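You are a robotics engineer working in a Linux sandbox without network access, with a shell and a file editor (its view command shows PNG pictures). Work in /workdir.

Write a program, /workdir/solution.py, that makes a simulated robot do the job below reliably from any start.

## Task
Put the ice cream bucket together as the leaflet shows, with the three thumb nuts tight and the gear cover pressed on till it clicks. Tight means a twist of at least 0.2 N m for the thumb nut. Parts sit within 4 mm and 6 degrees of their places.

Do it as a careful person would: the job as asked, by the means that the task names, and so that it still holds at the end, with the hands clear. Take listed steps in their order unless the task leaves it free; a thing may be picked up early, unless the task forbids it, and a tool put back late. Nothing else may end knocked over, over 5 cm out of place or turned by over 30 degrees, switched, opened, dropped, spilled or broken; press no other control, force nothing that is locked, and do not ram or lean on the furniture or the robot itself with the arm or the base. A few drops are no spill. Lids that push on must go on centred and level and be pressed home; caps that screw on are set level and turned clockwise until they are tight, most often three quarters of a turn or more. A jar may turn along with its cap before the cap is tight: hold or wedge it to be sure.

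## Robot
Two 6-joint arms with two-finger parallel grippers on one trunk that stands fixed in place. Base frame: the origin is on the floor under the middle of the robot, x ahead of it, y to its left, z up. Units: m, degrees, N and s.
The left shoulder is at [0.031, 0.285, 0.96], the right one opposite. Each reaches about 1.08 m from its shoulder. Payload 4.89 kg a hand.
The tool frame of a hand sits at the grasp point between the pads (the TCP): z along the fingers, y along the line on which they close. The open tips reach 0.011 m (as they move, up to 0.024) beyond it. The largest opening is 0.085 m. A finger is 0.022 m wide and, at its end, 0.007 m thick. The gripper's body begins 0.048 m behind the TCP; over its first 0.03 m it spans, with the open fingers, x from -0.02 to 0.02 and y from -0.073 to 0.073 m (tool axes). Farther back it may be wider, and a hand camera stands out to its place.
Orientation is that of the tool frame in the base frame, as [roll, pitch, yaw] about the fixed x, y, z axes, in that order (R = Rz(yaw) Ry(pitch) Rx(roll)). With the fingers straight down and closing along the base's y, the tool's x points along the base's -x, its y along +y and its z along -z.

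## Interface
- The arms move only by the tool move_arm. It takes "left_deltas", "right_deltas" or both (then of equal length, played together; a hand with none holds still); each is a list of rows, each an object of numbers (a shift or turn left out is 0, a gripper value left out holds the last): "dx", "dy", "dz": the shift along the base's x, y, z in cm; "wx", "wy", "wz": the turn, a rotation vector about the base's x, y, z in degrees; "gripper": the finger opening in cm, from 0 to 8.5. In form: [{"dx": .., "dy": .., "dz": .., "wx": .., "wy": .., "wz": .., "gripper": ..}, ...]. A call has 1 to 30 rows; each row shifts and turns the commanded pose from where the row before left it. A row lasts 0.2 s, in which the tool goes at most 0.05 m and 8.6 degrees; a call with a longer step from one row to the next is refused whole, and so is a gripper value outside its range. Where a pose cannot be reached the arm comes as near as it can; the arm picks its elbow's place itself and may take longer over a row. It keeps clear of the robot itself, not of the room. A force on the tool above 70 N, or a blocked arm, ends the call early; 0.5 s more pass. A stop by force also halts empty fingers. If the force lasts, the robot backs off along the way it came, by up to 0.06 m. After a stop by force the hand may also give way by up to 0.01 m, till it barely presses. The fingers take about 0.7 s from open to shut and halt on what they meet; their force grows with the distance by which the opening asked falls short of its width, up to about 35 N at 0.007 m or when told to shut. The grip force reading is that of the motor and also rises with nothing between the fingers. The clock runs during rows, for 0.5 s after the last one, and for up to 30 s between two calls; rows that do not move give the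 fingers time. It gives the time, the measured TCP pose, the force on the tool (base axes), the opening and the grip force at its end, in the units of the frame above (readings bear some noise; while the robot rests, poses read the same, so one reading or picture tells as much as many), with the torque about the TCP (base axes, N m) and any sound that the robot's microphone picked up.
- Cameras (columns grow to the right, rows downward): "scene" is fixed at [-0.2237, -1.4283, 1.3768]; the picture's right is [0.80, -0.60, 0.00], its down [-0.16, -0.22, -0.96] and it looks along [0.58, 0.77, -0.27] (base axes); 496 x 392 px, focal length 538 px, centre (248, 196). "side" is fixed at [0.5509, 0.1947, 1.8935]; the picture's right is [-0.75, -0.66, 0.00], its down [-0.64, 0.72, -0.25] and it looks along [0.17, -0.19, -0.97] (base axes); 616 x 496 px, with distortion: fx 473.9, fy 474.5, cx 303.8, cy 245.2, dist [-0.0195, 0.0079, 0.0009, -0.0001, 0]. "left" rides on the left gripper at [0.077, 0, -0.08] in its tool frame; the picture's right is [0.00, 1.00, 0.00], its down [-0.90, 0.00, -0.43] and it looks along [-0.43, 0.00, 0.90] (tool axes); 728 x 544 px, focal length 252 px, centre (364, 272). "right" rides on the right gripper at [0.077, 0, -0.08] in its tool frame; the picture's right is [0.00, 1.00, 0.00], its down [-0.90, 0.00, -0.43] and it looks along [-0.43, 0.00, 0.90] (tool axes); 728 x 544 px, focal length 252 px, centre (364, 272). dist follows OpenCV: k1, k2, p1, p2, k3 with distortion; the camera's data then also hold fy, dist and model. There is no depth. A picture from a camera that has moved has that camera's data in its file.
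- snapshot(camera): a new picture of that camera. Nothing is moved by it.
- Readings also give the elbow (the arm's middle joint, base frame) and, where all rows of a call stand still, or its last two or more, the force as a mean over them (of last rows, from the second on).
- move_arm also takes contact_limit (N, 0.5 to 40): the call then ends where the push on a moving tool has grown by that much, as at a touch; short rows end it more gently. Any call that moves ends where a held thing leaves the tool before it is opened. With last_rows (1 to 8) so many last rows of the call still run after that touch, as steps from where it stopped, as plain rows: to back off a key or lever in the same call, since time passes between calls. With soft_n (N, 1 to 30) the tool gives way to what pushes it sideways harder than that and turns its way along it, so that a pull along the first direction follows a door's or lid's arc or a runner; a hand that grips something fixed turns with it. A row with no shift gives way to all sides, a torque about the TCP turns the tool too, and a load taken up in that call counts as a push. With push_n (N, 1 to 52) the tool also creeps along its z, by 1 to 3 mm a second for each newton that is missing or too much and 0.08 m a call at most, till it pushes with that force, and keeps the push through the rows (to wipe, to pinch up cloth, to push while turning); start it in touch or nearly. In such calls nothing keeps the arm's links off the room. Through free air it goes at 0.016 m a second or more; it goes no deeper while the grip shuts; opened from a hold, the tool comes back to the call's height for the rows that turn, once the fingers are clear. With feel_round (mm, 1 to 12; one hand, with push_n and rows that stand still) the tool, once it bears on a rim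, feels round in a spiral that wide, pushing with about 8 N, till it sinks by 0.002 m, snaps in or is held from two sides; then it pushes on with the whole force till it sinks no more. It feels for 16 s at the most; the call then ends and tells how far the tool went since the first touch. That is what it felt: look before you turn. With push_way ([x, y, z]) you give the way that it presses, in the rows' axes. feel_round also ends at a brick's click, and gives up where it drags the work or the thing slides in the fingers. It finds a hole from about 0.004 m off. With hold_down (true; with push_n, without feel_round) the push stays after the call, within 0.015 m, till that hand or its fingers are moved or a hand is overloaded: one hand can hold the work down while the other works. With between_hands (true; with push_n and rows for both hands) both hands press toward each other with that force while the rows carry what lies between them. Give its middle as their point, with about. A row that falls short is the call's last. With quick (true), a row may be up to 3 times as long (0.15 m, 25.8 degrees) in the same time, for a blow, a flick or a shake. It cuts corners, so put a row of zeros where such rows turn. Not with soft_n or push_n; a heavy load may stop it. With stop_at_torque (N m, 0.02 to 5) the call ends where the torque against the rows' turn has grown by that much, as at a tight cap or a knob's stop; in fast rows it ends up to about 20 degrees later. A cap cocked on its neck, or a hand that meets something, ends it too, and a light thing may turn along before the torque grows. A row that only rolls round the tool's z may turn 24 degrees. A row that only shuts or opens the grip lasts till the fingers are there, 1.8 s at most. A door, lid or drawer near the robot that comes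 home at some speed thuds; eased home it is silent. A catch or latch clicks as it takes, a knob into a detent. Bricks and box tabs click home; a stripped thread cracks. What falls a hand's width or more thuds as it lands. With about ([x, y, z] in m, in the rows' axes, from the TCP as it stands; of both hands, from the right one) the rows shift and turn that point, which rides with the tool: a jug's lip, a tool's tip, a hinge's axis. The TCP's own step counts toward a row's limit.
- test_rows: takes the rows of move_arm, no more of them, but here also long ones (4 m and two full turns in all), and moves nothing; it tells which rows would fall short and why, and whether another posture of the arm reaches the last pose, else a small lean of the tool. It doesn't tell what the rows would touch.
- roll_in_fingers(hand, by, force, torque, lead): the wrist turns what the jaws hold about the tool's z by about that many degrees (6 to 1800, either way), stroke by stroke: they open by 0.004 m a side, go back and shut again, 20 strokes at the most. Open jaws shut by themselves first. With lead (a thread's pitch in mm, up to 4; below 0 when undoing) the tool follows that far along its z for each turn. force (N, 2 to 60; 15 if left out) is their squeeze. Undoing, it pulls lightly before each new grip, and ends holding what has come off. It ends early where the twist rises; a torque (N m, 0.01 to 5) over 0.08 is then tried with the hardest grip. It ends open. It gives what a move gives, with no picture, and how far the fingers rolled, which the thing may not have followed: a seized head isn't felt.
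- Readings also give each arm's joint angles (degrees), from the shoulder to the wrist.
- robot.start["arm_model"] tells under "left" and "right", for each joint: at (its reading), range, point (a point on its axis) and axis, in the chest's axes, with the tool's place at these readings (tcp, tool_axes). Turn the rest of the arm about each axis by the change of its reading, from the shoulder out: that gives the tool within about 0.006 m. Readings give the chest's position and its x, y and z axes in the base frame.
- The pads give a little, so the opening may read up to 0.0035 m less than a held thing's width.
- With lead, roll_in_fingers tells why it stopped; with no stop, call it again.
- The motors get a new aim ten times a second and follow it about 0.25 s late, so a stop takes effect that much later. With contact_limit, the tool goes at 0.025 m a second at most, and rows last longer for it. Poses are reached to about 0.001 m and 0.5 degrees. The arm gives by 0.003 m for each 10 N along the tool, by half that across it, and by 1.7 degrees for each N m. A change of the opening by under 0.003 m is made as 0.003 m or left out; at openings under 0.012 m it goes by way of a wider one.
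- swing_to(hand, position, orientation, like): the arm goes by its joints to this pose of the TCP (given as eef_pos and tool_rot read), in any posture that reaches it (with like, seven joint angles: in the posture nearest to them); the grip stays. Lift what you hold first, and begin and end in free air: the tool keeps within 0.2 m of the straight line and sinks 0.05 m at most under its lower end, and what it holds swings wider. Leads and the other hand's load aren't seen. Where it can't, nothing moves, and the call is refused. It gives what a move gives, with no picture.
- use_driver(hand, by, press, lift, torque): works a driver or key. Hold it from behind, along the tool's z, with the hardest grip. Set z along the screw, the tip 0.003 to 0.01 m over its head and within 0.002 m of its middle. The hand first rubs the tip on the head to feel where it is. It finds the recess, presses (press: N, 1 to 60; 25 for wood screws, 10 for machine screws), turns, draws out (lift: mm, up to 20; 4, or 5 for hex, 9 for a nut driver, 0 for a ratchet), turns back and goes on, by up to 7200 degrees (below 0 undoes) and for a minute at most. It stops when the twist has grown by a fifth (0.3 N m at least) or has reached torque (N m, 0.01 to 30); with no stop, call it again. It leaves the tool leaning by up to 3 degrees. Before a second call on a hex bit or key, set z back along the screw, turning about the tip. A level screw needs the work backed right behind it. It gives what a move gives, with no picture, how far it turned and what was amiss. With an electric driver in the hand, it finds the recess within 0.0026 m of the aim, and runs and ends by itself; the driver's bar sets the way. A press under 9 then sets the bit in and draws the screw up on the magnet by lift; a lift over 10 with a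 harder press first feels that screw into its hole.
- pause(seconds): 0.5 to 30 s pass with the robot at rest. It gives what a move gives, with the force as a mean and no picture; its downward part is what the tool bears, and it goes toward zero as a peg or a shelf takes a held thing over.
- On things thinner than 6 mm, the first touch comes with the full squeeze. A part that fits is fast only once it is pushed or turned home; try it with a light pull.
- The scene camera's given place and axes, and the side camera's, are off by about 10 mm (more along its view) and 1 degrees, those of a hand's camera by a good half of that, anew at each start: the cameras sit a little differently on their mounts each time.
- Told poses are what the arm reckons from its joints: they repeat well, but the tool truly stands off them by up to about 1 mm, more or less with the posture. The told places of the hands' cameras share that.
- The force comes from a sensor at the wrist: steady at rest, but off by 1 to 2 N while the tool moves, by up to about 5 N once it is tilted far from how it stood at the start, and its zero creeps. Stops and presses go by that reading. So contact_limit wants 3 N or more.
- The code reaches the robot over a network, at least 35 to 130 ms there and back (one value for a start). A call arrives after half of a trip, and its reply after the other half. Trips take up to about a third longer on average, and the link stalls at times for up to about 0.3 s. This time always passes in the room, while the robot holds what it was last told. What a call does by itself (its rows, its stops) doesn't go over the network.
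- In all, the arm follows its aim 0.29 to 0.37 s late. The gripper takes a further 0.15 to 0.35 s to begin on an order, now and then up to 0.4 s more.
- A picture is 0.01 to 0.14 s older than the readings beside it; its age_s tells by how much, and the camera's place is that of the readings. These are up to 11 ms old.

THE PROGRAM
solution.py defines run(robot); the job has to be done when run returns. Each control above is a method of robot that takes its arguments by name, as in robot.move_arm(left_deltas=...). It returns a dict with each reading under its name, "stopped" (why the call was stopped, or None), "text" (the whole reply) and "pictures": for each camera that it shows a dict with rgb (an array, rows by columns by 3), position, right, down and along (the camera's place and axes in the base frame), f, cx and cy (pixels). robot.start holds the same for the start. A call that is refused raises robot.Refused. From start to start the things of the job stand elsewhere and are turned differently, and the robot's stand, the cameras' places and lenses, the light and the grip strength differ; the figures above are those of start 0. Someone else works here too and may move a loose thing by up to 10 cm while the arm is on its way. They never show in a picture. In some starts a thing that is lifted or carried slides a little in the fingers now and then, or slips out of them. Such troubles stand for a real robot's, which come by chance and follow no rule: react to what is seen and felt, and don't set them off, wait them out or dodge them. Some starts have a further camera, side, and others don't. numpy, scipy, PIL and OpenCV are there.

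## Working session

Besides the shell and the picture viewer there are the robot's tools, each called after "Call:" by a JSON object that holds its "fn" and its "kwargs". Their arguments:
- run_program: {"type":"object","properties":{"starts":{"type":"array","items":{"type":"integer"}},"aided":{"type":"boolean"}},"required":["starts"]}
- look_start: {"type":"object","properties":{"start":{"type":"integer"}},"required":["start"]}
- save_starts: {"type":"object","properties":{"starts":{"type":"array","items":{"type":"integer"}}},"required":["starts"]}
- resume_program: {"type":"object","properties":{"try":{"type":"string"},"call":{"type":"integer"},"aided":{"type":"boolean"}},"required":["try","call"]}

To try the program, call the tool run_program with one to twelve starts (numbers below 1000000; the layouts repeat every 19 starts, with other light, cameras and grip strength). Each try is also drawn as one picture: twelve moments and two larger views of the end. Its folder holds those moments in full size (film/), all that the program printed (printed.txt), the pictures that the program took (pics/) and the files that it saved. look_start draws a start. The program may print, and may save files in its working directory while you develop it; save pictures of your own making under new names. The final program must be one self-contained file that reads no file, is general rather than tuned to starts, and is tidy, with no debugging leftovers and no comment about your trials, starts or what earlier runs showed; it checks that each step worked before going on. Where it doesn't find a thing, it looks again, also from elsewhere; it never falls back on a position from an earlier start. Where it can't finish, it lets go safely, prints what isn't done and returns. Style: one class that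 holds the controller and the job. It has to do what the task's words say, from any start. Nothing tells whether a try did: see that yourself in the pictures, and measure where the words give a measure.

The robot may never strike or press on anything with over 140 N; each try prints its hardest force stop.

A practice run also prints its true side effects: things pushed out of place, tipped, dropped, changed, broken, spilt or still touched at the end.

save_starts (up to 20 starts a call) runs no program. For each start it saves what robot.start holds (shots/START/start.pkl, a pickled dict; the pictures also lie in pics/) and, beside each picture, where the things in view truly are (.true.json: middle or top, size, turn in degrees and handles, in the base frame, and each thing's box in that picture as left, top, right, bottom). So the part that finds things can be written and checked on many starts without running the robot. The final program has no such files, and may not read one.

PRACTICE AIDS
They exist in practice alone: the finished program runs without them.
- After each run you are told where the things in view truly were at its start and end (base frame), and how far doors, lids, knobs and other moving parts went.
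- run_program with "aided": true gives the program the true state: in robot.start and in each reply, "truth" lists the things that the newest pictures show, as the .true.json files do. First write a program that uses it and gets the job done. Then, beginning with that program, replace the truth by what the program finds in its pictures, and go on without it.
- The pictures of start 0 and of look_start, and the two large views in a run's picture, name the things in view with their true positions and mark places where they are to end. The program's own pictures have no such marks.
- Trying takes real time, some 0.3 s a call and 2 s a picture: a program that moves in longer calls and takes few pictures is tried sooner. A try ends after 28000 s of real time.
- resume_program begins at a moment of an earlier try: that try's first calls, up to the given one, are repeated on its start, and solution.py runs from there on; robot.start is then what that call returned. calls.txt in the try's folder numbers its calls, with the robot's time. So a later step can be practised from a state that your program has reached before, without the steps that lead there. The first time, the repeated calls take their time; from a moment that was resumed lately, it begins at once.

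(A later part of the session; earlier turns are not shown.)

Call:
{"fn": "run_program", "kwargs": {"starts": [52,53,40,60,61,62,63,64,65,66,67,68], "aided": true}}

```text
start 52: the program ran to its end; ended at 1748 s after 703 calls; force stops 0; side effects: none; picture: runs/018_start52/film.png
truly, at the start (base frame, m): ice cream bucket middle [0.748, -0.033, 0.827], turned 1.0 degrees; cream can middle [0.975, -0.158, 0.797], turned -17.0 degrees; dasher middle [0.796, -0.234, 0.822], turned -20.0 degrees; can lid middle [0.97, -0.367, 0.754], turned -145.0 degrees; gear frame middle [0.835, 0.291, 0.763], turned -98.0 degrees; crown gear middle [0.642, 0.418, 0.751], turned 103.0 degrees; bucket crank middle [0.634, -0.409, 0.802], turned -117.0 degrees; gear cover middle [0.781, -0.391, 0.773], turned 1.0 degrees; thumb nut middle [0.609, 0.282, 0.748], turned -61.0 degrees; thumb nut middle [0.961, 0.03, 0.748], turned 115.0 degrees; thumb nut middle [0.63, 0.194, 0.748], turned 80.0 degrees; crank rest middle [0.649, -0.381, 0.792], turned -117.0 degrees
truly, at the end (base frame, m): ice cream bucket middle [0.744, -0.034, 0.827], turned 6.0 degrees; cream can middle [0.757, -0.033, 0.813], turned 2.0 degrees; dasher middle [0.755, -0.033, 0.843], turned 6.0 degrees; can lid middle [0.756, -0.033, 0.875], turned -122.0 degrees; gear frame middle [0.75, -0.033, 0.915], turned 6.0 degrees; crown gear middle [0.755, -0.033, 0.915], turned 62.0 degrees; bucket crank middle [0.857, -0.023, 0.896], turned 6.0 degrees; gear cover middle [0.755, -0.033, 0.937], turned 9.0 degrees; thumb nut middle [0.796, -0.138, 0.912], turned -131.0 degrees; thumb nut middle [0.644, -0.044, 0.912], turned 106.0 degrees; thumb nut middle [0.774, 0.079, 0.912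], turned 41.0 degrees; crank rest middle [0.65, -0.381, 0.792], turned -118.0 degrees
the frame does not sit right; trying again
the gear does not sit right; trying again
there is no clear way for the arm; trying again
there is no clear way for the arm; trying again
there is no clear way for the arm; trying again
there is no clear way for the arm; trying again
there is no clear way for the arm; trying again
there is no clear way for the arm; trying again
there is no clear way for the arm; trying again
there is no clear way for the arm; trying again
there is no clear way for the arm; trying again
built 11 t 1748 cpu 73 calls 703

start 53: the program ran to its end; ended at 1077 s after 426 calls; force stops 1, the hardest at 70 N; side effects: churn nut2 on the floor; picture: runs/018_start53/film.png
truly, at the start (base frame, m): ice cream bucket middle [0.879, 0.01, 0.827], turned 93.0 degrees; cream can middle [0.953, -0.188, 0.797], turned -109.0 degrees; dasher middle [0.814, -0.253, 0.822], turned -154.0 degrees; can lid middle [0.975, -0.342, 0.754], turned 13.0 degrees; gear frame middle [0.888, 0.35, 0.763], turned -86.0 degrees; crown gear middle [0.686, 0.093, 0.751], turned -76.0 degrees; bucket crank middle [0.696, -0.236, 0.802], turned -84.0 degrees; gear cover middle [0.833, -0.385, 0.773], turned -32.0 degrees; thumb nut middle [0.706, -0.098, 0.748], turned 108.0 degrees; thumb nut middle [0.905, 0.527, 0.748], turned 110.0 degrees; thumb nut middle [0.708, 0.17, 0.748], turned -136.0 degrees; crank rest middle [0.693, -0.205, 0.792], turned -84.0 degrees
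truly, at the end (base frame, m): ice cream bucket middle [0.737, 0.053, 0.827], turned 88.0 degrees; cream can middle [0.736, 0.066, 0.813], turned -96.0 degrees; dasher middle [0.737, 0.065, 0.842], turned -92.0 degrees; can lid middle [0.736, 0.066, 0.875], turned 41.0 degrees; gear frame middle [0.737, 0.06, 0.915], turned 96.0 degrees; crown gear middle [0.725, 0.376, 0.751], turned -61.0 degrees; bucket crank middle [0.696, -0.236, 0.802], turned -84.0 degrees; gear cover middle [0.833, -0.385, 0.773], turned -32.0 degrees; thumb nut middle [0.706, -0.098, 0.748], turned 108.0 degrees; thumb nut middle [0.905, 0.527, 0.748], turned 110.0 degrees; thumb nut middle [0.543, 0.149, 0.008], turned 158.0 degrees
the frame does not sit right; trying again
the nut does not get tight; trying again
the nut is lost. Not done: nut, nut, nut, gear, crank, cover
built 5 t 1077 cpu 61 calls 426

start 40: the program ran to its end; ended at 1363 s after 475 calls; force stops 0; side effects: none; picture: runs/018_start40/film.png
truly, at the start (base frame, m): ice cream bucket middle [0.724, -0.104, 0.827], turned -94.0 degrees; cream can middle [0.953, -0.277, 0.797], turned 33.0 degrees; dasher middle [0.779, -0.322, 0.822], turned -146.0 degrees; can lid middle [0.987, -0.469, 0.754], turned -100.0 degrees; gear frame middle [0.831, 0.21, 0.763], turned 0.0 degrees; crown gear middle [0.636, 0.424, 0.751], turned -76.0 degrees; bucket crank middle [0.639, -0.418, 0.802], turned -91.0 degrees; gear cover middle [0.75, -0.491, 0.773], turned -43.0 degrees; thumb nut middle [0.618, 0.211, 0.748], turned 128.0 degrees; thumb nut middle [0.719, 0.048, 0.748], turned -174.0 degrees; thumb nut middle [0.823, 0.375, 0.748], turned 123.0 degrees; crank rest middle [0.64, -0.387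, 0.792], turned -91.0 degrees
truly, at the end (base frame, m): ice cream bucket middle [0.687, -0.105, 0.827], turned -94.0 degrees; cream can middle [0.686, -0.117, 0.813], turned 44.0 degrees; dasher middle [0.685, -0.116, 0.842], turned -95.0 degrees; can lid middle [0.686, -0.117, 0.875], turned -74.0 degrees; gear frame middle [0.686, -0.112, 0.915], turned -94.0 degrees; crown gear middle [0.685, -0.117, 0.915], turned -134.0 degrees; bucket crank middle [0.679, -0.22, 0.896], turned -94.0 degrees; gear cover middle [0.686, -0.117, 0.937], turned -90.0 degrees; thumb nut middle [0.695, -0.004, 0.912], turned 80.0 degrees; thumb nut middle [0.793, -0.154, 0.912], turned -150.0 degrees; thumb nut middle [0.575, -0.138, 0.912], turned 93.0 degrees; crank rest middle [0.64, -0.387, 0.792], turned -91.0 degrees
the nut slipped out of the fingers; trying again
the gear slipped out of the fingers; trying again
built 11 t 1363 cpu 60 calls 475

start 60: the program ran to its end; ended at 1258 s after 437 calls; force stops 0; side effects: none; picture: runs/018_start60/film.png
truly, at the start (base frame, m): ice cream bucket middle [0.77, -0.097, 0.827], turned -28.0 degrees; cream can middle [1.056, -0.253, 0.797], turned 118.0 degrees; dasher middle [1.026, -0.104, 0.822], turned -92.0 degrees; can lid middle [0.923, -0.47, 0.754], turned 105.0 degrees; gear frame middle [0.915, 0.258, 0.763], turned -93.0 degrees; crown gear middle [0.718, 0.353, 0.751], turned -148.0 degrees; bucket crank middle [0.792, -0.38, 0.766], turned -88.0 degrees; gear cover middle [0.75, -0.577, 0.773], turned -42.0 degrees; thumb nut middle [0.752, 0.136, 0.748], turned 81.0 degrees; thumb nut middle [0.706, 0.189, 0.748], turned 17.0 degrees; thumb nut middle [0.657, 0.19, 0.748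], turned -172.0 degrees; crank rest middle [0.703, -0.411, 0.792], turned -90.0 degrees
truly, at the end (base frame, m): ice cream bucket middle [0.731, -0.061, 0.827], turned -29.0 degrees; cream can middle [0.742, -0.068, 0.813], turned 133.0 degrees; dasher middle [0.742, -0.067, 0.842], turned -29.0 degrees; can lid middle [0.742, -0.067, 0.875], turned 122.0 degrees; gear frame middle [0.738, -0.065, 0.915], turned -29.0 degrees; crown gear middle [0.742, -0.067, 0.915], turned -174.0 degrees; bucket crank middle [0.831, -0.117, 0.896], turned -29.0 degrees; gear cover middle [0.742, -0.067, 0.937], turned -30.0 degrees; thumb nut middle [0.82, 0.014, 0.912], turned 49.0 degrees; thumb nut middle [0.713, -0.176, 0.912], turned -31.0 degrees; thumb nut middle [0.643, -0.011, 0.912], turned 140.0 degrees; crank rest middle [0.703, -0.411, 0.792], turned -90.0 degrees
the dasher slipped out of the fingers; trying again
the frame does not lie as it did; trying again
built 11 t 1258 cpu 57 calls 437

start 61: the program ran to its end; ended at 1280 s after 429 calls; force stops 0; side effects: none; picture: runs/018_start61/film.png
truly, at the start (base frame, m): ice cream bucket middle [0.861, 0.031, 0.827], turned 176.0 degrees; cream can middle [1.127, -0.313, 0.797], turned -169.0 degrees; dasher middle [0.913, -0.191, 0.822], turned 0.0 degrees; can lid middle [0.843, -0.476, 0.754], turned -16.0 degrees; gear frame middle [0.823, 0.311, 0.763], turned -84.0 degrees; crown gear middle [0.679, 0.518, 0.751], turned -121.0 degrees; bucket crank middle [0.705, -0.279, 0.802], turned -111.0 degrees; gear cover middle [0.926, -0.294, 0.773], turned -167.0 degrees; thumb nut middle [0.698, 0.035, 0.748], turned -179.0 degrees; thumb nut middle [0.678, 0.095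, 0.748], turned -45.0 degrees; thumb nut middle [0.659, -0.06, 0.748], turned -179.0 degrees; crank rest middle [0.716, -0.25, 0.792], turned -111.0 degrees
truly, at the end (base frame, m): ice cream bucket middle [0.746, -0.058, 0.827], turned 170.0 degrees; cream can middle [0.735, -0.056, 0.813], turned -156.0 degrees; dasher middle [0.735, -0.056, 0.842], turned -10.0 degrees; can lid middle [0.734, -0.056, 0.875], turned 19.0 degrees; gear frame middle [0.74, -0.058, 0.915], turned 170.0 degrees; crown gear middle [0.735, -0.057, 0.915], turned -160.0 degrees; bucket crank middle [0.635, -0.04, 0.896], turned 171.0 degrees; gear cover middle [0.735, -0.057, 0.937], turned 170.0 degrees; thumb nut middle [0.846, -0.075, 0.912], turned 121.0 degrees; thumb nut middle [0.687, -0.158, 0.912], turned -161.0 degrees; thumb nut middle [0.724, 0.057, 0.912], turned 119.0 degrees
the nut is not where it was; trying again
built 11 t 1280 cpu 63 calls 429

start 62: the program ran to its end; ended at 1192 s after 421 calls; force stops 0; side effects: none; picture: runs/018_start62/film.png
truly, at the start (base frame, m): ice cream bucket middle [0.786, -0.09, 0.827], turned -146.0 degrees; cream can middle [1.093, -0.221, 0.797], turned 69.0 degrees; dasher middle [0.805, -0.321, 0.822], turned -82.0 degrees; can lid middle [0.945, -0.477, 0.754], turned -46.0 degrees; gear frame middle [0.879, 0.259, 0.763], turned -177.0 degrees; crown gear middle [0.701, 0.194, 0.751], turned -120.0 degrees; bucket crank middle [0.699, -0.444, 0.802], turned -86.0 degrees; gear cover middle [0.745, -0.591, 0.773], turned 179.0 degrees; thumb nut middle [0.703, 0.433, 0.748], turned 36.0 degrees; thumb nut middle [0.662, 0.264, 0.748], turned -23.0 degrees; thumb nut middle [0.837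, 0.428, 0.748], turned -120.0 degrees; crank rest middle [0.697, -0.413, 0.792], turned -86.0 degrees
truly, at the end (base frame, m): ice cream bucket middle [0.746, -0.033, 0.827], turned -145.0 degrees; cream can middle [0.736, -0.04, 0.813], turned 77.0 degrees; dasher middle [0.736, -0.039, 0.843], turned -145.0 degrees; can lid middle [0.736, -0.04, 0.875], turned -12.0 degrees; gear frame middle [0.74, -0.037, 0.915], turned -145.0 degrees; crown gear middle [0.735, -0.04, 0.915], turned -131.0 degrees; bucket crank middle [0.652, -0.098, 0.896], turned -145.0 degrees; gear cover middle [0.735, -0.04, 0.937], turned -146.0 degrees; thumb nut middle [0.65, 0.034, 0.912], turned -36.0 degrees; thumb nut middle [0.774, -0.146, 0.912], turned -96.0 degrees; thumb nut middle [0.829, 0.025, 0.912], turned -175.0 degrees; crank rest middle [0.697, -0.413, 0.792], turned -86.0 degrees
the gear does not sit right; trying again
the gear does not sit right; trying again
built 11 t 1192 cpu 58 calls 421

start 63: the program ran to its end; ended at 1241 s after 411 calls; force stops 0; side effects: none; picture: runs/018_start63/film.png
truly, at the start (base frame, m): ice cream bucket middle [0.847, -0.126, 0.827], turned -88.0 degrees; cream can middle [0.963, -0.351, 0.797], turned -81.0 degrees; dasher middle [0.721, -0.321, 0.822], turned 169.0 degrees; can lid middle [0.979, -0.546, 0.754], turned 114.0 degrees; gear frame middle [0.899, 0.147, 0.763], turned -11.0 degrees; crown gear middle [0.758, 0.36, 0.751], turned 54.0 degrees; bucket crank middle [0.68, -0.498, 0.802], turned -90.0 degrees; gear cover middle [0.79, -0.56, 0.773], turned 110.0 degrees; thumb nut middle [0.705, 0.029, 0.748], turned -88.0 degrees; thumb nut middle [0.664, -0.053, 0.748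], turned 105.0 degrees; thumb nut middle [0.722, 0.173, 0.748], turned -117.0 degrees; crank rest middle [0.68, -0.467, 0.792], turned -90.0 degrees
truly, at the end (base frame, m): ice cream bucket middle [0.73, -0.049, 0.827], turned -90.0 degrees; cream can middle [0.729, -0.061, 0.813], turned -51.0 degrees; dasher middle [0.729, -0.06, 0.843], turned -89.0 degrees; can lid middle [0.729, -0.061, 0.875], turned 144.0 degrees; gear frame middle [0.73, -0.056, 0.915], turned -90.0 degrees; crown gear middle [0.73, -0.06, 0.915], turned 23.0 degrees; bucket crank middle [0.731, -0.165, 0.896], turned -89.0 degrees; gear cover middle [0.73, -0.061, 0.937], turned -90.0 degrees; thumb nut middle [0.839, -0.09, 0.912], turned -58.0 degrees; thumb nut middle [0.621, -0.091, 0.912], turned -106.0 degrees; thumb nut middle [0.729, 0.052, 0.912], turned -161.0 degrees; crank rest middle [0.681, -0.467, 0.792], turned -90.0 degrees
built 11 t 1241 cpu 56 calls 411

start 64: the program ran to its end; ended at 1315 s after 432 calls; force stops 0; side effects: none; picture: runs/018_start64/film.png
truly, at the start (base frame, m): ice cream bucket middle [0.817, -0.054, 0.827], turned 0.0 degrees; cream can middle [0.875, -0.344, 0.797], turned 86.0 degrees; dasher middle [0.741, -0.343, 0.822], turned -75.0 degrees; can lid middle [1.112, -0.413, 0.754], turned -95.0 degrees; gear frame middle [0.835, 0.247, 0.763], turned 74.0 degrees; crown gear middle [0.631, 0.24, 0.751], turned -113.0 degrees; bucket crank middle [0.982, -0.224, 0.766], turned 2.0 degrees; gear cover middle [0.789, -0.482, 0.773], turned 37.0 degrees; thumb nut middle [0.663, 0.023, 0.748], turned 173.0 degrees; thumb nut middle [0.648, 0.133, 0.748], turned -98.0 degrees; thumb nut middle [0.651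, 0.362, 0.748], turned -122.0 degrees; crank rest middle [0.653, -0.461, 0.792], turned -90.0 degrees
truly, at the end (base frame, m): ice cream bucket middle [0.679, -0.032, 0.827], turned -4.0 degrees; cream can middle [0.692, -0.032, 0.813], turned 113.0 degrees; dasher middle [0.692, -0.032, 0.842], turned -4.0 degrees; can lid middle [0.692, -0.032, 0.875], turned -84.0 degrees; gear frame middle [0.687, -0.032, 0.915], turned -4.0 degrees; crown gear middle [0.693, -0.032, 0.915], turned -130.0 degrees; bucket crank middle [0.795, -0.04, 0.896], turned -4.0 degrees; gear cover middle [0.692, -0.033, 0.937], turned -1.0 degrees; thumb nut middle [0.578, -0.025, 0.912], turned 123.0 degrees; thumb nut middle [0.728, 0.074, 0.912], turned -133.0 degrees; thumb nut middle [0.713, -0.144, 0.912], turned 160.0 degrees; crank rest middle [0.653, -0.461, 0.792], turned -90.0 degrees
the frame does not lie as it did; trying again
built 11 t 1315 cpu 59 calls 432

start 65: the program ran to its end; ended at 1231 s after 404 calls; force stops 0; side effects: none; picture: runs/018_start65/film.png
truly, at the start (base frame, m): ice cream bucket middle [0.859, -0.045, 0.827], turned -101.0 degrees; cream can middle [1.098, -0.243, 0.797], turned -156.0 degrees; dasher middle [0.927, -0.28, 0.822], turned 131.0 degrees; can lid middle [0.835, -0.518, 0.754], turned -4.0 degrees; gear frame middle [0.839, 0.247, 0.763], turned -89.0 degrees; crown gear middle [0.664, 0.349, 0.751], turned 89.0 degrees; bucket crank middle [0.661, -0.199, 0.766], turned 75.0 degrees; gear cover middle [0.803, -0.372, 0.773], turned -103.0 degrees; thumb nut middle [0.683, 0.038, 0.748], turned 1.0 degrees; thumb nut middle [0.722, 0.485, 0.748], turned -106.0 degrees; thumb nut middle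 [0.721, 0.427, 0.748], turned -22.0 degrees; crank rest middle [0.703, -0.361, 0.792], turned -90.0 degrees
truly, at the end (base frame, m): ice cream bucket middle [0.742, -0.044, 0.827], turned -101.0 degrees; cream can middle [0.74, -0.057, 0.813], turned -115.0 degrees; dasher middle [0.74, -0.057, 0.843], turned 78.0 degrees; can lid middle [0.74, -0.058, 0.875], turned 30.0 degrees; gear frame middle [0.741, -0.052, 0.915], turned -101.0 degrees; crown gear middle [0.74, -0.056, 0.915], turned 63.0 degrees; bucket crank middle [0.721, -0.157, 0.896], turned -102.0 degrees; gear cover middle [0.74, -0.057, 0.937], turned -101.0 degrees; thumb nut middle [0.841, -0.106, 0.912], turned -42.0 degrees; thumb nut middle [0.627, -0.063, 0.912], turned -177.0 degrees; thumb nut middle [0.762, 0.055, 0.912], turned -89.0 degrees; crank rest middle [0.703, -0.361, 0.792], turned -90.0 degrees
built 11 t 1231 cpu 56 calls 404

start 66: the program ran to its end; ended at 1233 s after 391 calls; force stops 0; side effects: none; picture: runs/018_start66/film.png
truly, at the start (base frame, m): ice cream bucket middle [0.833, -0.028, 0.827], turned -1.0 degrees; cream can middle [1.02, -0.301, 0.797], turned -151.0 degrees; dasher middle [0.77, -0.286, 0.822], turned -51.0 degrees; can lid middle [0.99, -0.461, 0.754], turned 46.0 degrees; gear frame middle [0.813, 0.262, 0.763], turned 96.0 degrees; crown gear middle [0.663, 0.444, 0.751], turned 9.0 degrees; bucket crank middle [0.662, -0.14, 0.766], turned 92.0 degrees; gear cover middle [0.801, -0.453, 0.773], turned 34.0 degrees; thumb nut middle [0.645, 0.073, 0.748], turned -171.0 degrees; thumb nut middle [0.651, 0.012, 0.748], turned -86.0 degrees; thumb nut middle [0.639, 0.13, 0.748], turned 84.0 degrees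; crank rest middle [0.653, -0.361, 0.792], turned -90.0 degrees
truly, at the end (base frame, m): ice cream bucket middle [0.753, 0.031, 0.827], turned -2.0 degrees; cream can middle [0.765, 0.03, 0.813], turned -124.0 degrees; dasher middle [0.766, 0.031, 0.843], turned -2.0 degrees; can lid middle [0.765, 0.031, 0.875], turned 89.0 degrees; gear frame middle [0.761, 0.031, 0.915], turned -2.0 degrees; crown gear middle [0.766, 0.032, 0.915], turned -26.0 degrees; bucket crank middle [0.867, 0.028, 0.896], turned -2.0 degrees; gear cover middle [0.766, 0.031, 0.937], turned -1.0 degrees; thumb nut middle [0.791, -0.08, 0.912], turned 126.0 degrees; thumb nut middle [0.798, 0.138, 0.912], turned -103.0 degrees; thumb nut middle [0.653, 0.034, 0.912], turned 36.0 degrees; crank rest middle [0.653, -0.361, 0.792], turned -90.0 degrees
built 11 t 1233 cpu 58 calls 391

start 67: the program ran to its end; ended at 556 s after 250 calls; force stops 0; side effects: none; picture: runs/018_start67/film.png
truly, at the start (base frame, m): ice cream bucket middle [0.83, -0.013, 0.827], turned 0.0 degrees; cream can middle [0.944, -0.296, 0.797], turned -110.0 degrees; dasher middle [0.64, -0.23, 0.822], turned -91.0 degrees; can lid middle [0.786, -0.269, 0.754], turned 155.0 degrees; gear frame middle [0.834, 0.262, 0.763], turned -94.0 degrees; crown gear middle [0.631, 0.293, 0.751], turned -157.0 degrees; bucket crank middle [0.652, -0.083, 0.766], turned 75.0 degrees; gear cover middle [0.897, -0.485, 0.773], turned 48.0 degrees; thumb nut middle [0.673, 0.195, 0.748], turned 79.0 degrees; thumb nut middle [0.729, 0.43, 0.748], turned -152.0 degrees; thumb nut middle [0.625, -0.006, 0.748], turned 163.0 degrees; crank rest middle [0.653, -0.361, 0.792], turned -90.0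 degrees
truly, at the end (base frame, m): ice cream bucket middle [0.693, -0.015, 0.827], turned -1.0 degrees; cream can middle [0.846, -0.411, 0.788], turned 147.0 degrees; dasher middle [0.64, -0.23, 0.822], turned -91.0 degrees; can lid middle [0.785, -0.268, 0.754], turned 154.0 degrees; gear frame middle [0.834, 0.262, 0.763], turned -94.0 degrees; crown gear middle [0.631, 0.293, 0.751], turned -157.0 degrees; bucket crank middle [0.738, -0.455, 0.766], turned 51.0 degrees; gear cover middle [0.898, -0.488, 0.773], turned 49.0 degrees; thumb nut middle [0.673, 0.195, 0.748], turned 79.0 degrees; thumb nut middle [0.729, 0.43, 0.748], turned -152.0 degrees; thumb nut middle [0.701, 0.35, 0.748], turned -167.0 degrees; crank rest middle [0.653, -0.361, 0.792], turned -90.0 degrees
the can slipped out of the fingers; trying again
the can slipped out of the fingers; trying again
the can is lost. Not done: can, dasher, lid, frame, nut, nut, nut, gear, crank, cover
built 1 t 556 cpu 55 calls 250

start 68: the program ran to its end; ended at 1215 s after 393 calls; force stops 0; side effects: none; picture: runs/018_start68/film.png
truly, at the start (base frame, m): ice cream bucket middle [0.801, -0.001, 0.827], turned 1.0 degrees; cream can middle [0.865, -0.256, 0.797], turned -81.0 degrees; dasher middle [0.65, -0.249, 0.822], turned 30.0 degrees; can lid middle [1.026, -0.262, 0.754], turned 46.0 degrees; gear frame middle [0.836, 0.294, 0.763], turned -85.0 degrees; crown gear middle [0.63, 0.398, 0.751], turned 101.0 degrees; bucket crank middle [0.635, -0.429, 0.802], turned -87.0 degrees; gear cover middle [0.756, -0.388, 0.773], turned -96.0 degrees; thumb nut middle [0.597, 0.247, 0.748], turned -74.0 degrees; thumb nut middle [0.637, 0.041, 0.748], turned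 154.0 degrees; thumb nut middle [0.647, 0.329, 0.748], turned -111.0 degrees; crank rest middle [0.633, -0.398, 0.792], turned -87.0 degrees
truly, at the end (base frame, m): ice cream bucket middle [0.702, -0.003, 0.827], turned -1.0 degrees; cream can middle [0.713, -0.003, 0.813], turned -67.0 degrees; dasher middle [0.714, -0.003, 0.842], turned 0.0 degrees; can lid middle [0.713, -0.003, 0.875], turned 75.0 degrees; gear frame middle [0.71, -0.003, 0.915], turned -1.0 degrees; crown gear middle [0.715, -0.003, 0.915], turned 69.0 degrees; bucket crank middle [0.818, -0.004, 0.896], turned 0.0 degrees; gear cover middle [0.715, -0.003, 0.937], turned -2.0 degrees; thumb nut middle [0.601, -0.002, 0.912], turned -119.0 degrees; thumb nut middle [0.745, 0.105, 0.912], turned 109.0 degrees; thumb nut middle [0.741, -0.113, 0.912], turned -171.0 degrees; crank rest middle [0.633, -0.398, 0.792], turned -87.0 degrees
built 11 t 1215 cpu 54 calls 393
```

```bash
cd /workdir; cat dev/lg.sh; cat dev/debug.py; grep -n '!!' runs/018_start53/log.txt runs/018_start67/log.txt runs/018_start52/log.txt runs/018_start62/log.txt
```

```text
#!/bin/bash
# lg.sh run from to : compact log
awk -v a=$2 -v b=$3 '$1>=a && $1<=b' runs/$1/log.txt | sed 's/ *[0-9.]* cpu *[0-9]* */ /; s/; the commanded pose is now the measured one//; s/  */ /g' | grep -v " view [0-9]" | cut -c1-${W:-170}


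# ---- development only
import pickle, time as _time, traceback
NAMES={'ice cream bucket':'bucket','cream can':'can','dasher':'dasher','can lid':'lid','gear frame':'frame','crown gear':'gear','bucket crank':'crank','gear cover':'cover','thumb nut':'nut','crank rest':'rest'}
MID={'bucket':(-0.013,0,0.0875),'can':(0,0,0.0575),'dasher':(0,0,0.0825),'lid':(0,0,0.0145),'frame':(-0.0045,0,0.023),'gear':(0,0,0.011),'cover':(0,0,0.033),'nut':(0,0,0.0085),'rest':(0,0,0.052),'crank':(0.1025,0,-0.0325)}
np.set_printoptions(precision=1,suppress=True,linewidth=250)
class Spy:
    def __init__(s,robot,owner): s._r=robot;s._o=owner;s.n=0;s.start=robot.start;s.Refused=robot.Refused;s.truth=None
    def __getattr__(s,k):
        f=getattr(s._r,k)
        def g(**a):
            s.n+=1
            r=f(**a)
            if r.get('truth'): s.truth=r['truth']
            return r
        return g
class Debug(Assembler):
    def __init__(s,robot):
        s.logf=open('log.txt','w');s.depth=0;s.views=[]
        Assembler.__init__(s,Spy(robot,s))
    def log(s,*a): print(f'{s.robot.n:4d} {s.now["time"]:6.1f} cpu{_time.process_time():4.0f}',' '*s.depth+' '.join(map(str,a)),file=s.logf,flush=True)
    def err(s,t):
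        tr=s.robot.truth
        if isinstance(tr,dict): tr=tr.get('things')
        c=[x for x in tr or [] if NAMES.get(x['name'])==t.kind]
        if not c: return ''
        m=carry(t.pose,MID[t.kind]);x=min(c,key=lambda x:np.linalg.norm(m-x['centre']))
        y=f" dyaw {wrap(yaw_of(t.pose)-x['yaw'],TURNED.get(t.kind,360)):.1f}" if t.kind in TURNED or t.kind=='cover' else ''
        return f"{t.kind} err {1000*(m-x['centre'])}{y} lean {lean_of(t.pose):.1f}/{x['tilt']}"
    def call(s,control,**a):
        try: r=Assembler.call(s,control,**a)
        finally:
            h=s.hand;n=len(a.get(h+'_deltas',[]))
            s.log(control,h[0],n,{k:v for k,v in a.items() if not k.endswith('deltas')} or '',1000*s.tool()[:3,3],f'gap {1000*s.gap():.1f} F',np.array(s.now[h+'_contact_force']),s.now.get('stopped') or '',*[l for l in s.now.get('text','').splitlines() if l.startswith(('heard','note','felt')) or 'short' in l])
        return r
    def view(s):
        v=Assembler.view(s);s.log('view',s.robot.n,'settled',1000*(v.tool-s.tool())[:3,3]);v.n=s.robot.n;s.views.append((v.n,v.hand,v.tool,v.gap,v.focal,v.centre,s.robot.truth,[(t.kind,t.pose.copy()) for t in s.things],s.load and s.load.thing.kind));return v
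    def fit_load(s,view):
        b=s.load.pose.copy()
        try: Assembler.fit_load(s,view)
        finally:
            d=difference(s.load.pose,b);s.log('LOAD %.2f/%d'%agreement([view],s.load.thing,s.things),'moved',1000*d[:3],np.degrees(d[3:]),s.err(s.load.thing))
    def fit_assembly(s,view):
        b=s.built[0].pose.copy()
        try: Assembler.fit_assembly(s,view)
        finally:
            d=difference(s.built[0].pose,b);s.log('ASM',' '.join('%s %.2f/%d'%(t.kind[:3],*agreement([view],t,s.things)) for t in s.built),'moved',1000*d[:3],np.degrees(d[3:]),s.err(s.built[0]))
    def check(s,view,thing,needed):
        b=thing.pose.copy()
        try: Assembler.check(s,view,thing,needed)
        finally:
            if needed or not np.allclose(b,thing.pose): s.log('CHECK %.2f/%d'%agreement([view],thing,s.things),needed,'moved',1000*difference(thing.pose,b)[:3],s.err(thing))
    def take_stock(s):
        Assembler.take_stock(s)
        for t in s.things: s.log('FOUND',t.kind,1000*t.pose[:3,3],round(yaw_of(t.pose)),s.err(t))
        for h in HANDS:
            d=difference(s.lenses[h].mount,s.lenses[h].told);s.log('MOUNT',h,1000*d[:3],np.degrees(d[3:]))
    def dump(s,name):
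        try:
            pickle.dump(s.views,open('views.pkl','wb'))
            pickle.dump(dict(n=s.robot.n,lenses=s.lenses,hand=s.hand,table=s.table,things=[(t.kind,t.pose) for t in s.things],built=[s.things.index(t) for t in s.built]),open(name+'.pkl','wb'))
        except Exception as e: s.log('dump failed',e)
    def install(s,kind,stud):
        s.dump('state%d'%len(s.built));Assembler.install(s,kind,stud)
    def confirm(s,thing,stud):
        try: Assembler.confirm(s,thing,stud)
        finally:
            d=difference(thing.pose,s.seat_of(thing.kind,stud));s.log('SITS',1000*d[:3],np.degrees(d[3:]),s.err(thing))
def _trace(name):
    f=getattr(Debug,name)
    def g(s,*a,**k):
        s.log('>',name,*[x.kind if hasattr(x,'kind') else f'{x.thing.kind} {x.hand} tilt {180-lean_of(x.thing.pose@x.grip):.0f} cost {x.cost:.0f}' if hasattr(x,'thing') else x for x in a if not callable(x) and not isinstance(x,(list,np.ndarray))]);s.depth+=1
        try: return f(s,*a,**k)
        except (Mishap,Impasse) as e:
            if not getattr(e,'told',0): s.log('!!',type(e).__name__,e);e.told=1
            raise
        finally: s.depth-=1
    setattr(Debug,name,g)
for _n in 'take_stock bring_bucket_near pull_bucket shift_aside take lift set_down let_go insert line_up sink tighten press_home confirm find_again find_slot free_hand put_away search_near search_round fit park'.split(): _trace(_n)
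_print=print
def print(*a,**k):
    if k or not str(a[0]).endswith(' fitted') or 'not' in str(a[0]): _print(*a,**k)
def run(robot):
    d=Debug(robot)
    try: d.work()
    except Exception: _print(traceback.format_exc()[-900:])
    d.dump('end');_print('built',len(d.built),'t',round(d.now['time']),'cpu',round(_time.process_time()),'calls',d.robot.n)
runs/018_start53/log.txt:397: 214  427.3 cpu  42   !! Mishap the frame does not sit right
runs/018_start53/log.txt:549: 291  766.6 cpu  48   !! Mishap the nut does not get tight
runs/018_start53/log.txt:709: 425 1071.9 cpu  61  !! Impasse the nut is lost
runs/018_start67/log.txt:147:  89  211.7 cpu  33   !! Mishap the can slipped out of the fingers
runs/018_start67/log.txt:178: 106  240.6 cpu  35   !! Mishap the can slipped out of the fingers
runs/018_start67/log.txt:348: 247  547.4 cpu  55  !! Impasse the can is lost
runs/018_start52/log.txt:304: 158  301.5 cpu  35   !! Mishap the frame does not sit right
runs/018_start52/log.txt:606: 319 1056.1 cpu  47   !! Mishap the gear does not sit right
runs/018_start52/log.txt:706: 374 1163.1 cpu  52   !! Mishap there is no clear way for the arm
runs/018_start52/log.txt:757: 404 1215.8 cpu  54   !! Mishap there is no clear way for the arm
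runs/018_start52/log.txt:808: 434 1269.0 cpu  56   !! Mishap there is no clear way for the arm
runs/018_start52/log.txt:859: 464 1321.4 cpu  58   !! Mishap there is no clear way for the arm
runs/018_start52/log.txt:910: 494 1373.8 cpu  60   !! Mishap there is no clear way for the arm
runs/018_start52/log.txt:961: 524 1427.6 cpu  61   !! Mishap there is no clear way for the arm
runs/018_start52/log.txt:1012: 554 1480.8 cpu  63   !! Mishap there is no clear way for the arm
runs/018_start52/log.txt:1063: 584 1533.4 cpu  65   !! Mishap there is no clear way for the arm
runs/018_start52/log.txt:1114: 614 1585.8 cpu  67   !! Mishap there is no clear way for the arm
runs/018_start62/log.txt:550: 293  991.4 cpu  46   !! Mishap the gear does not sit right
runs/018_start62/log.txt:571: 304 1006.3 cpu  47   !! Mishap the gear does not sit right
```

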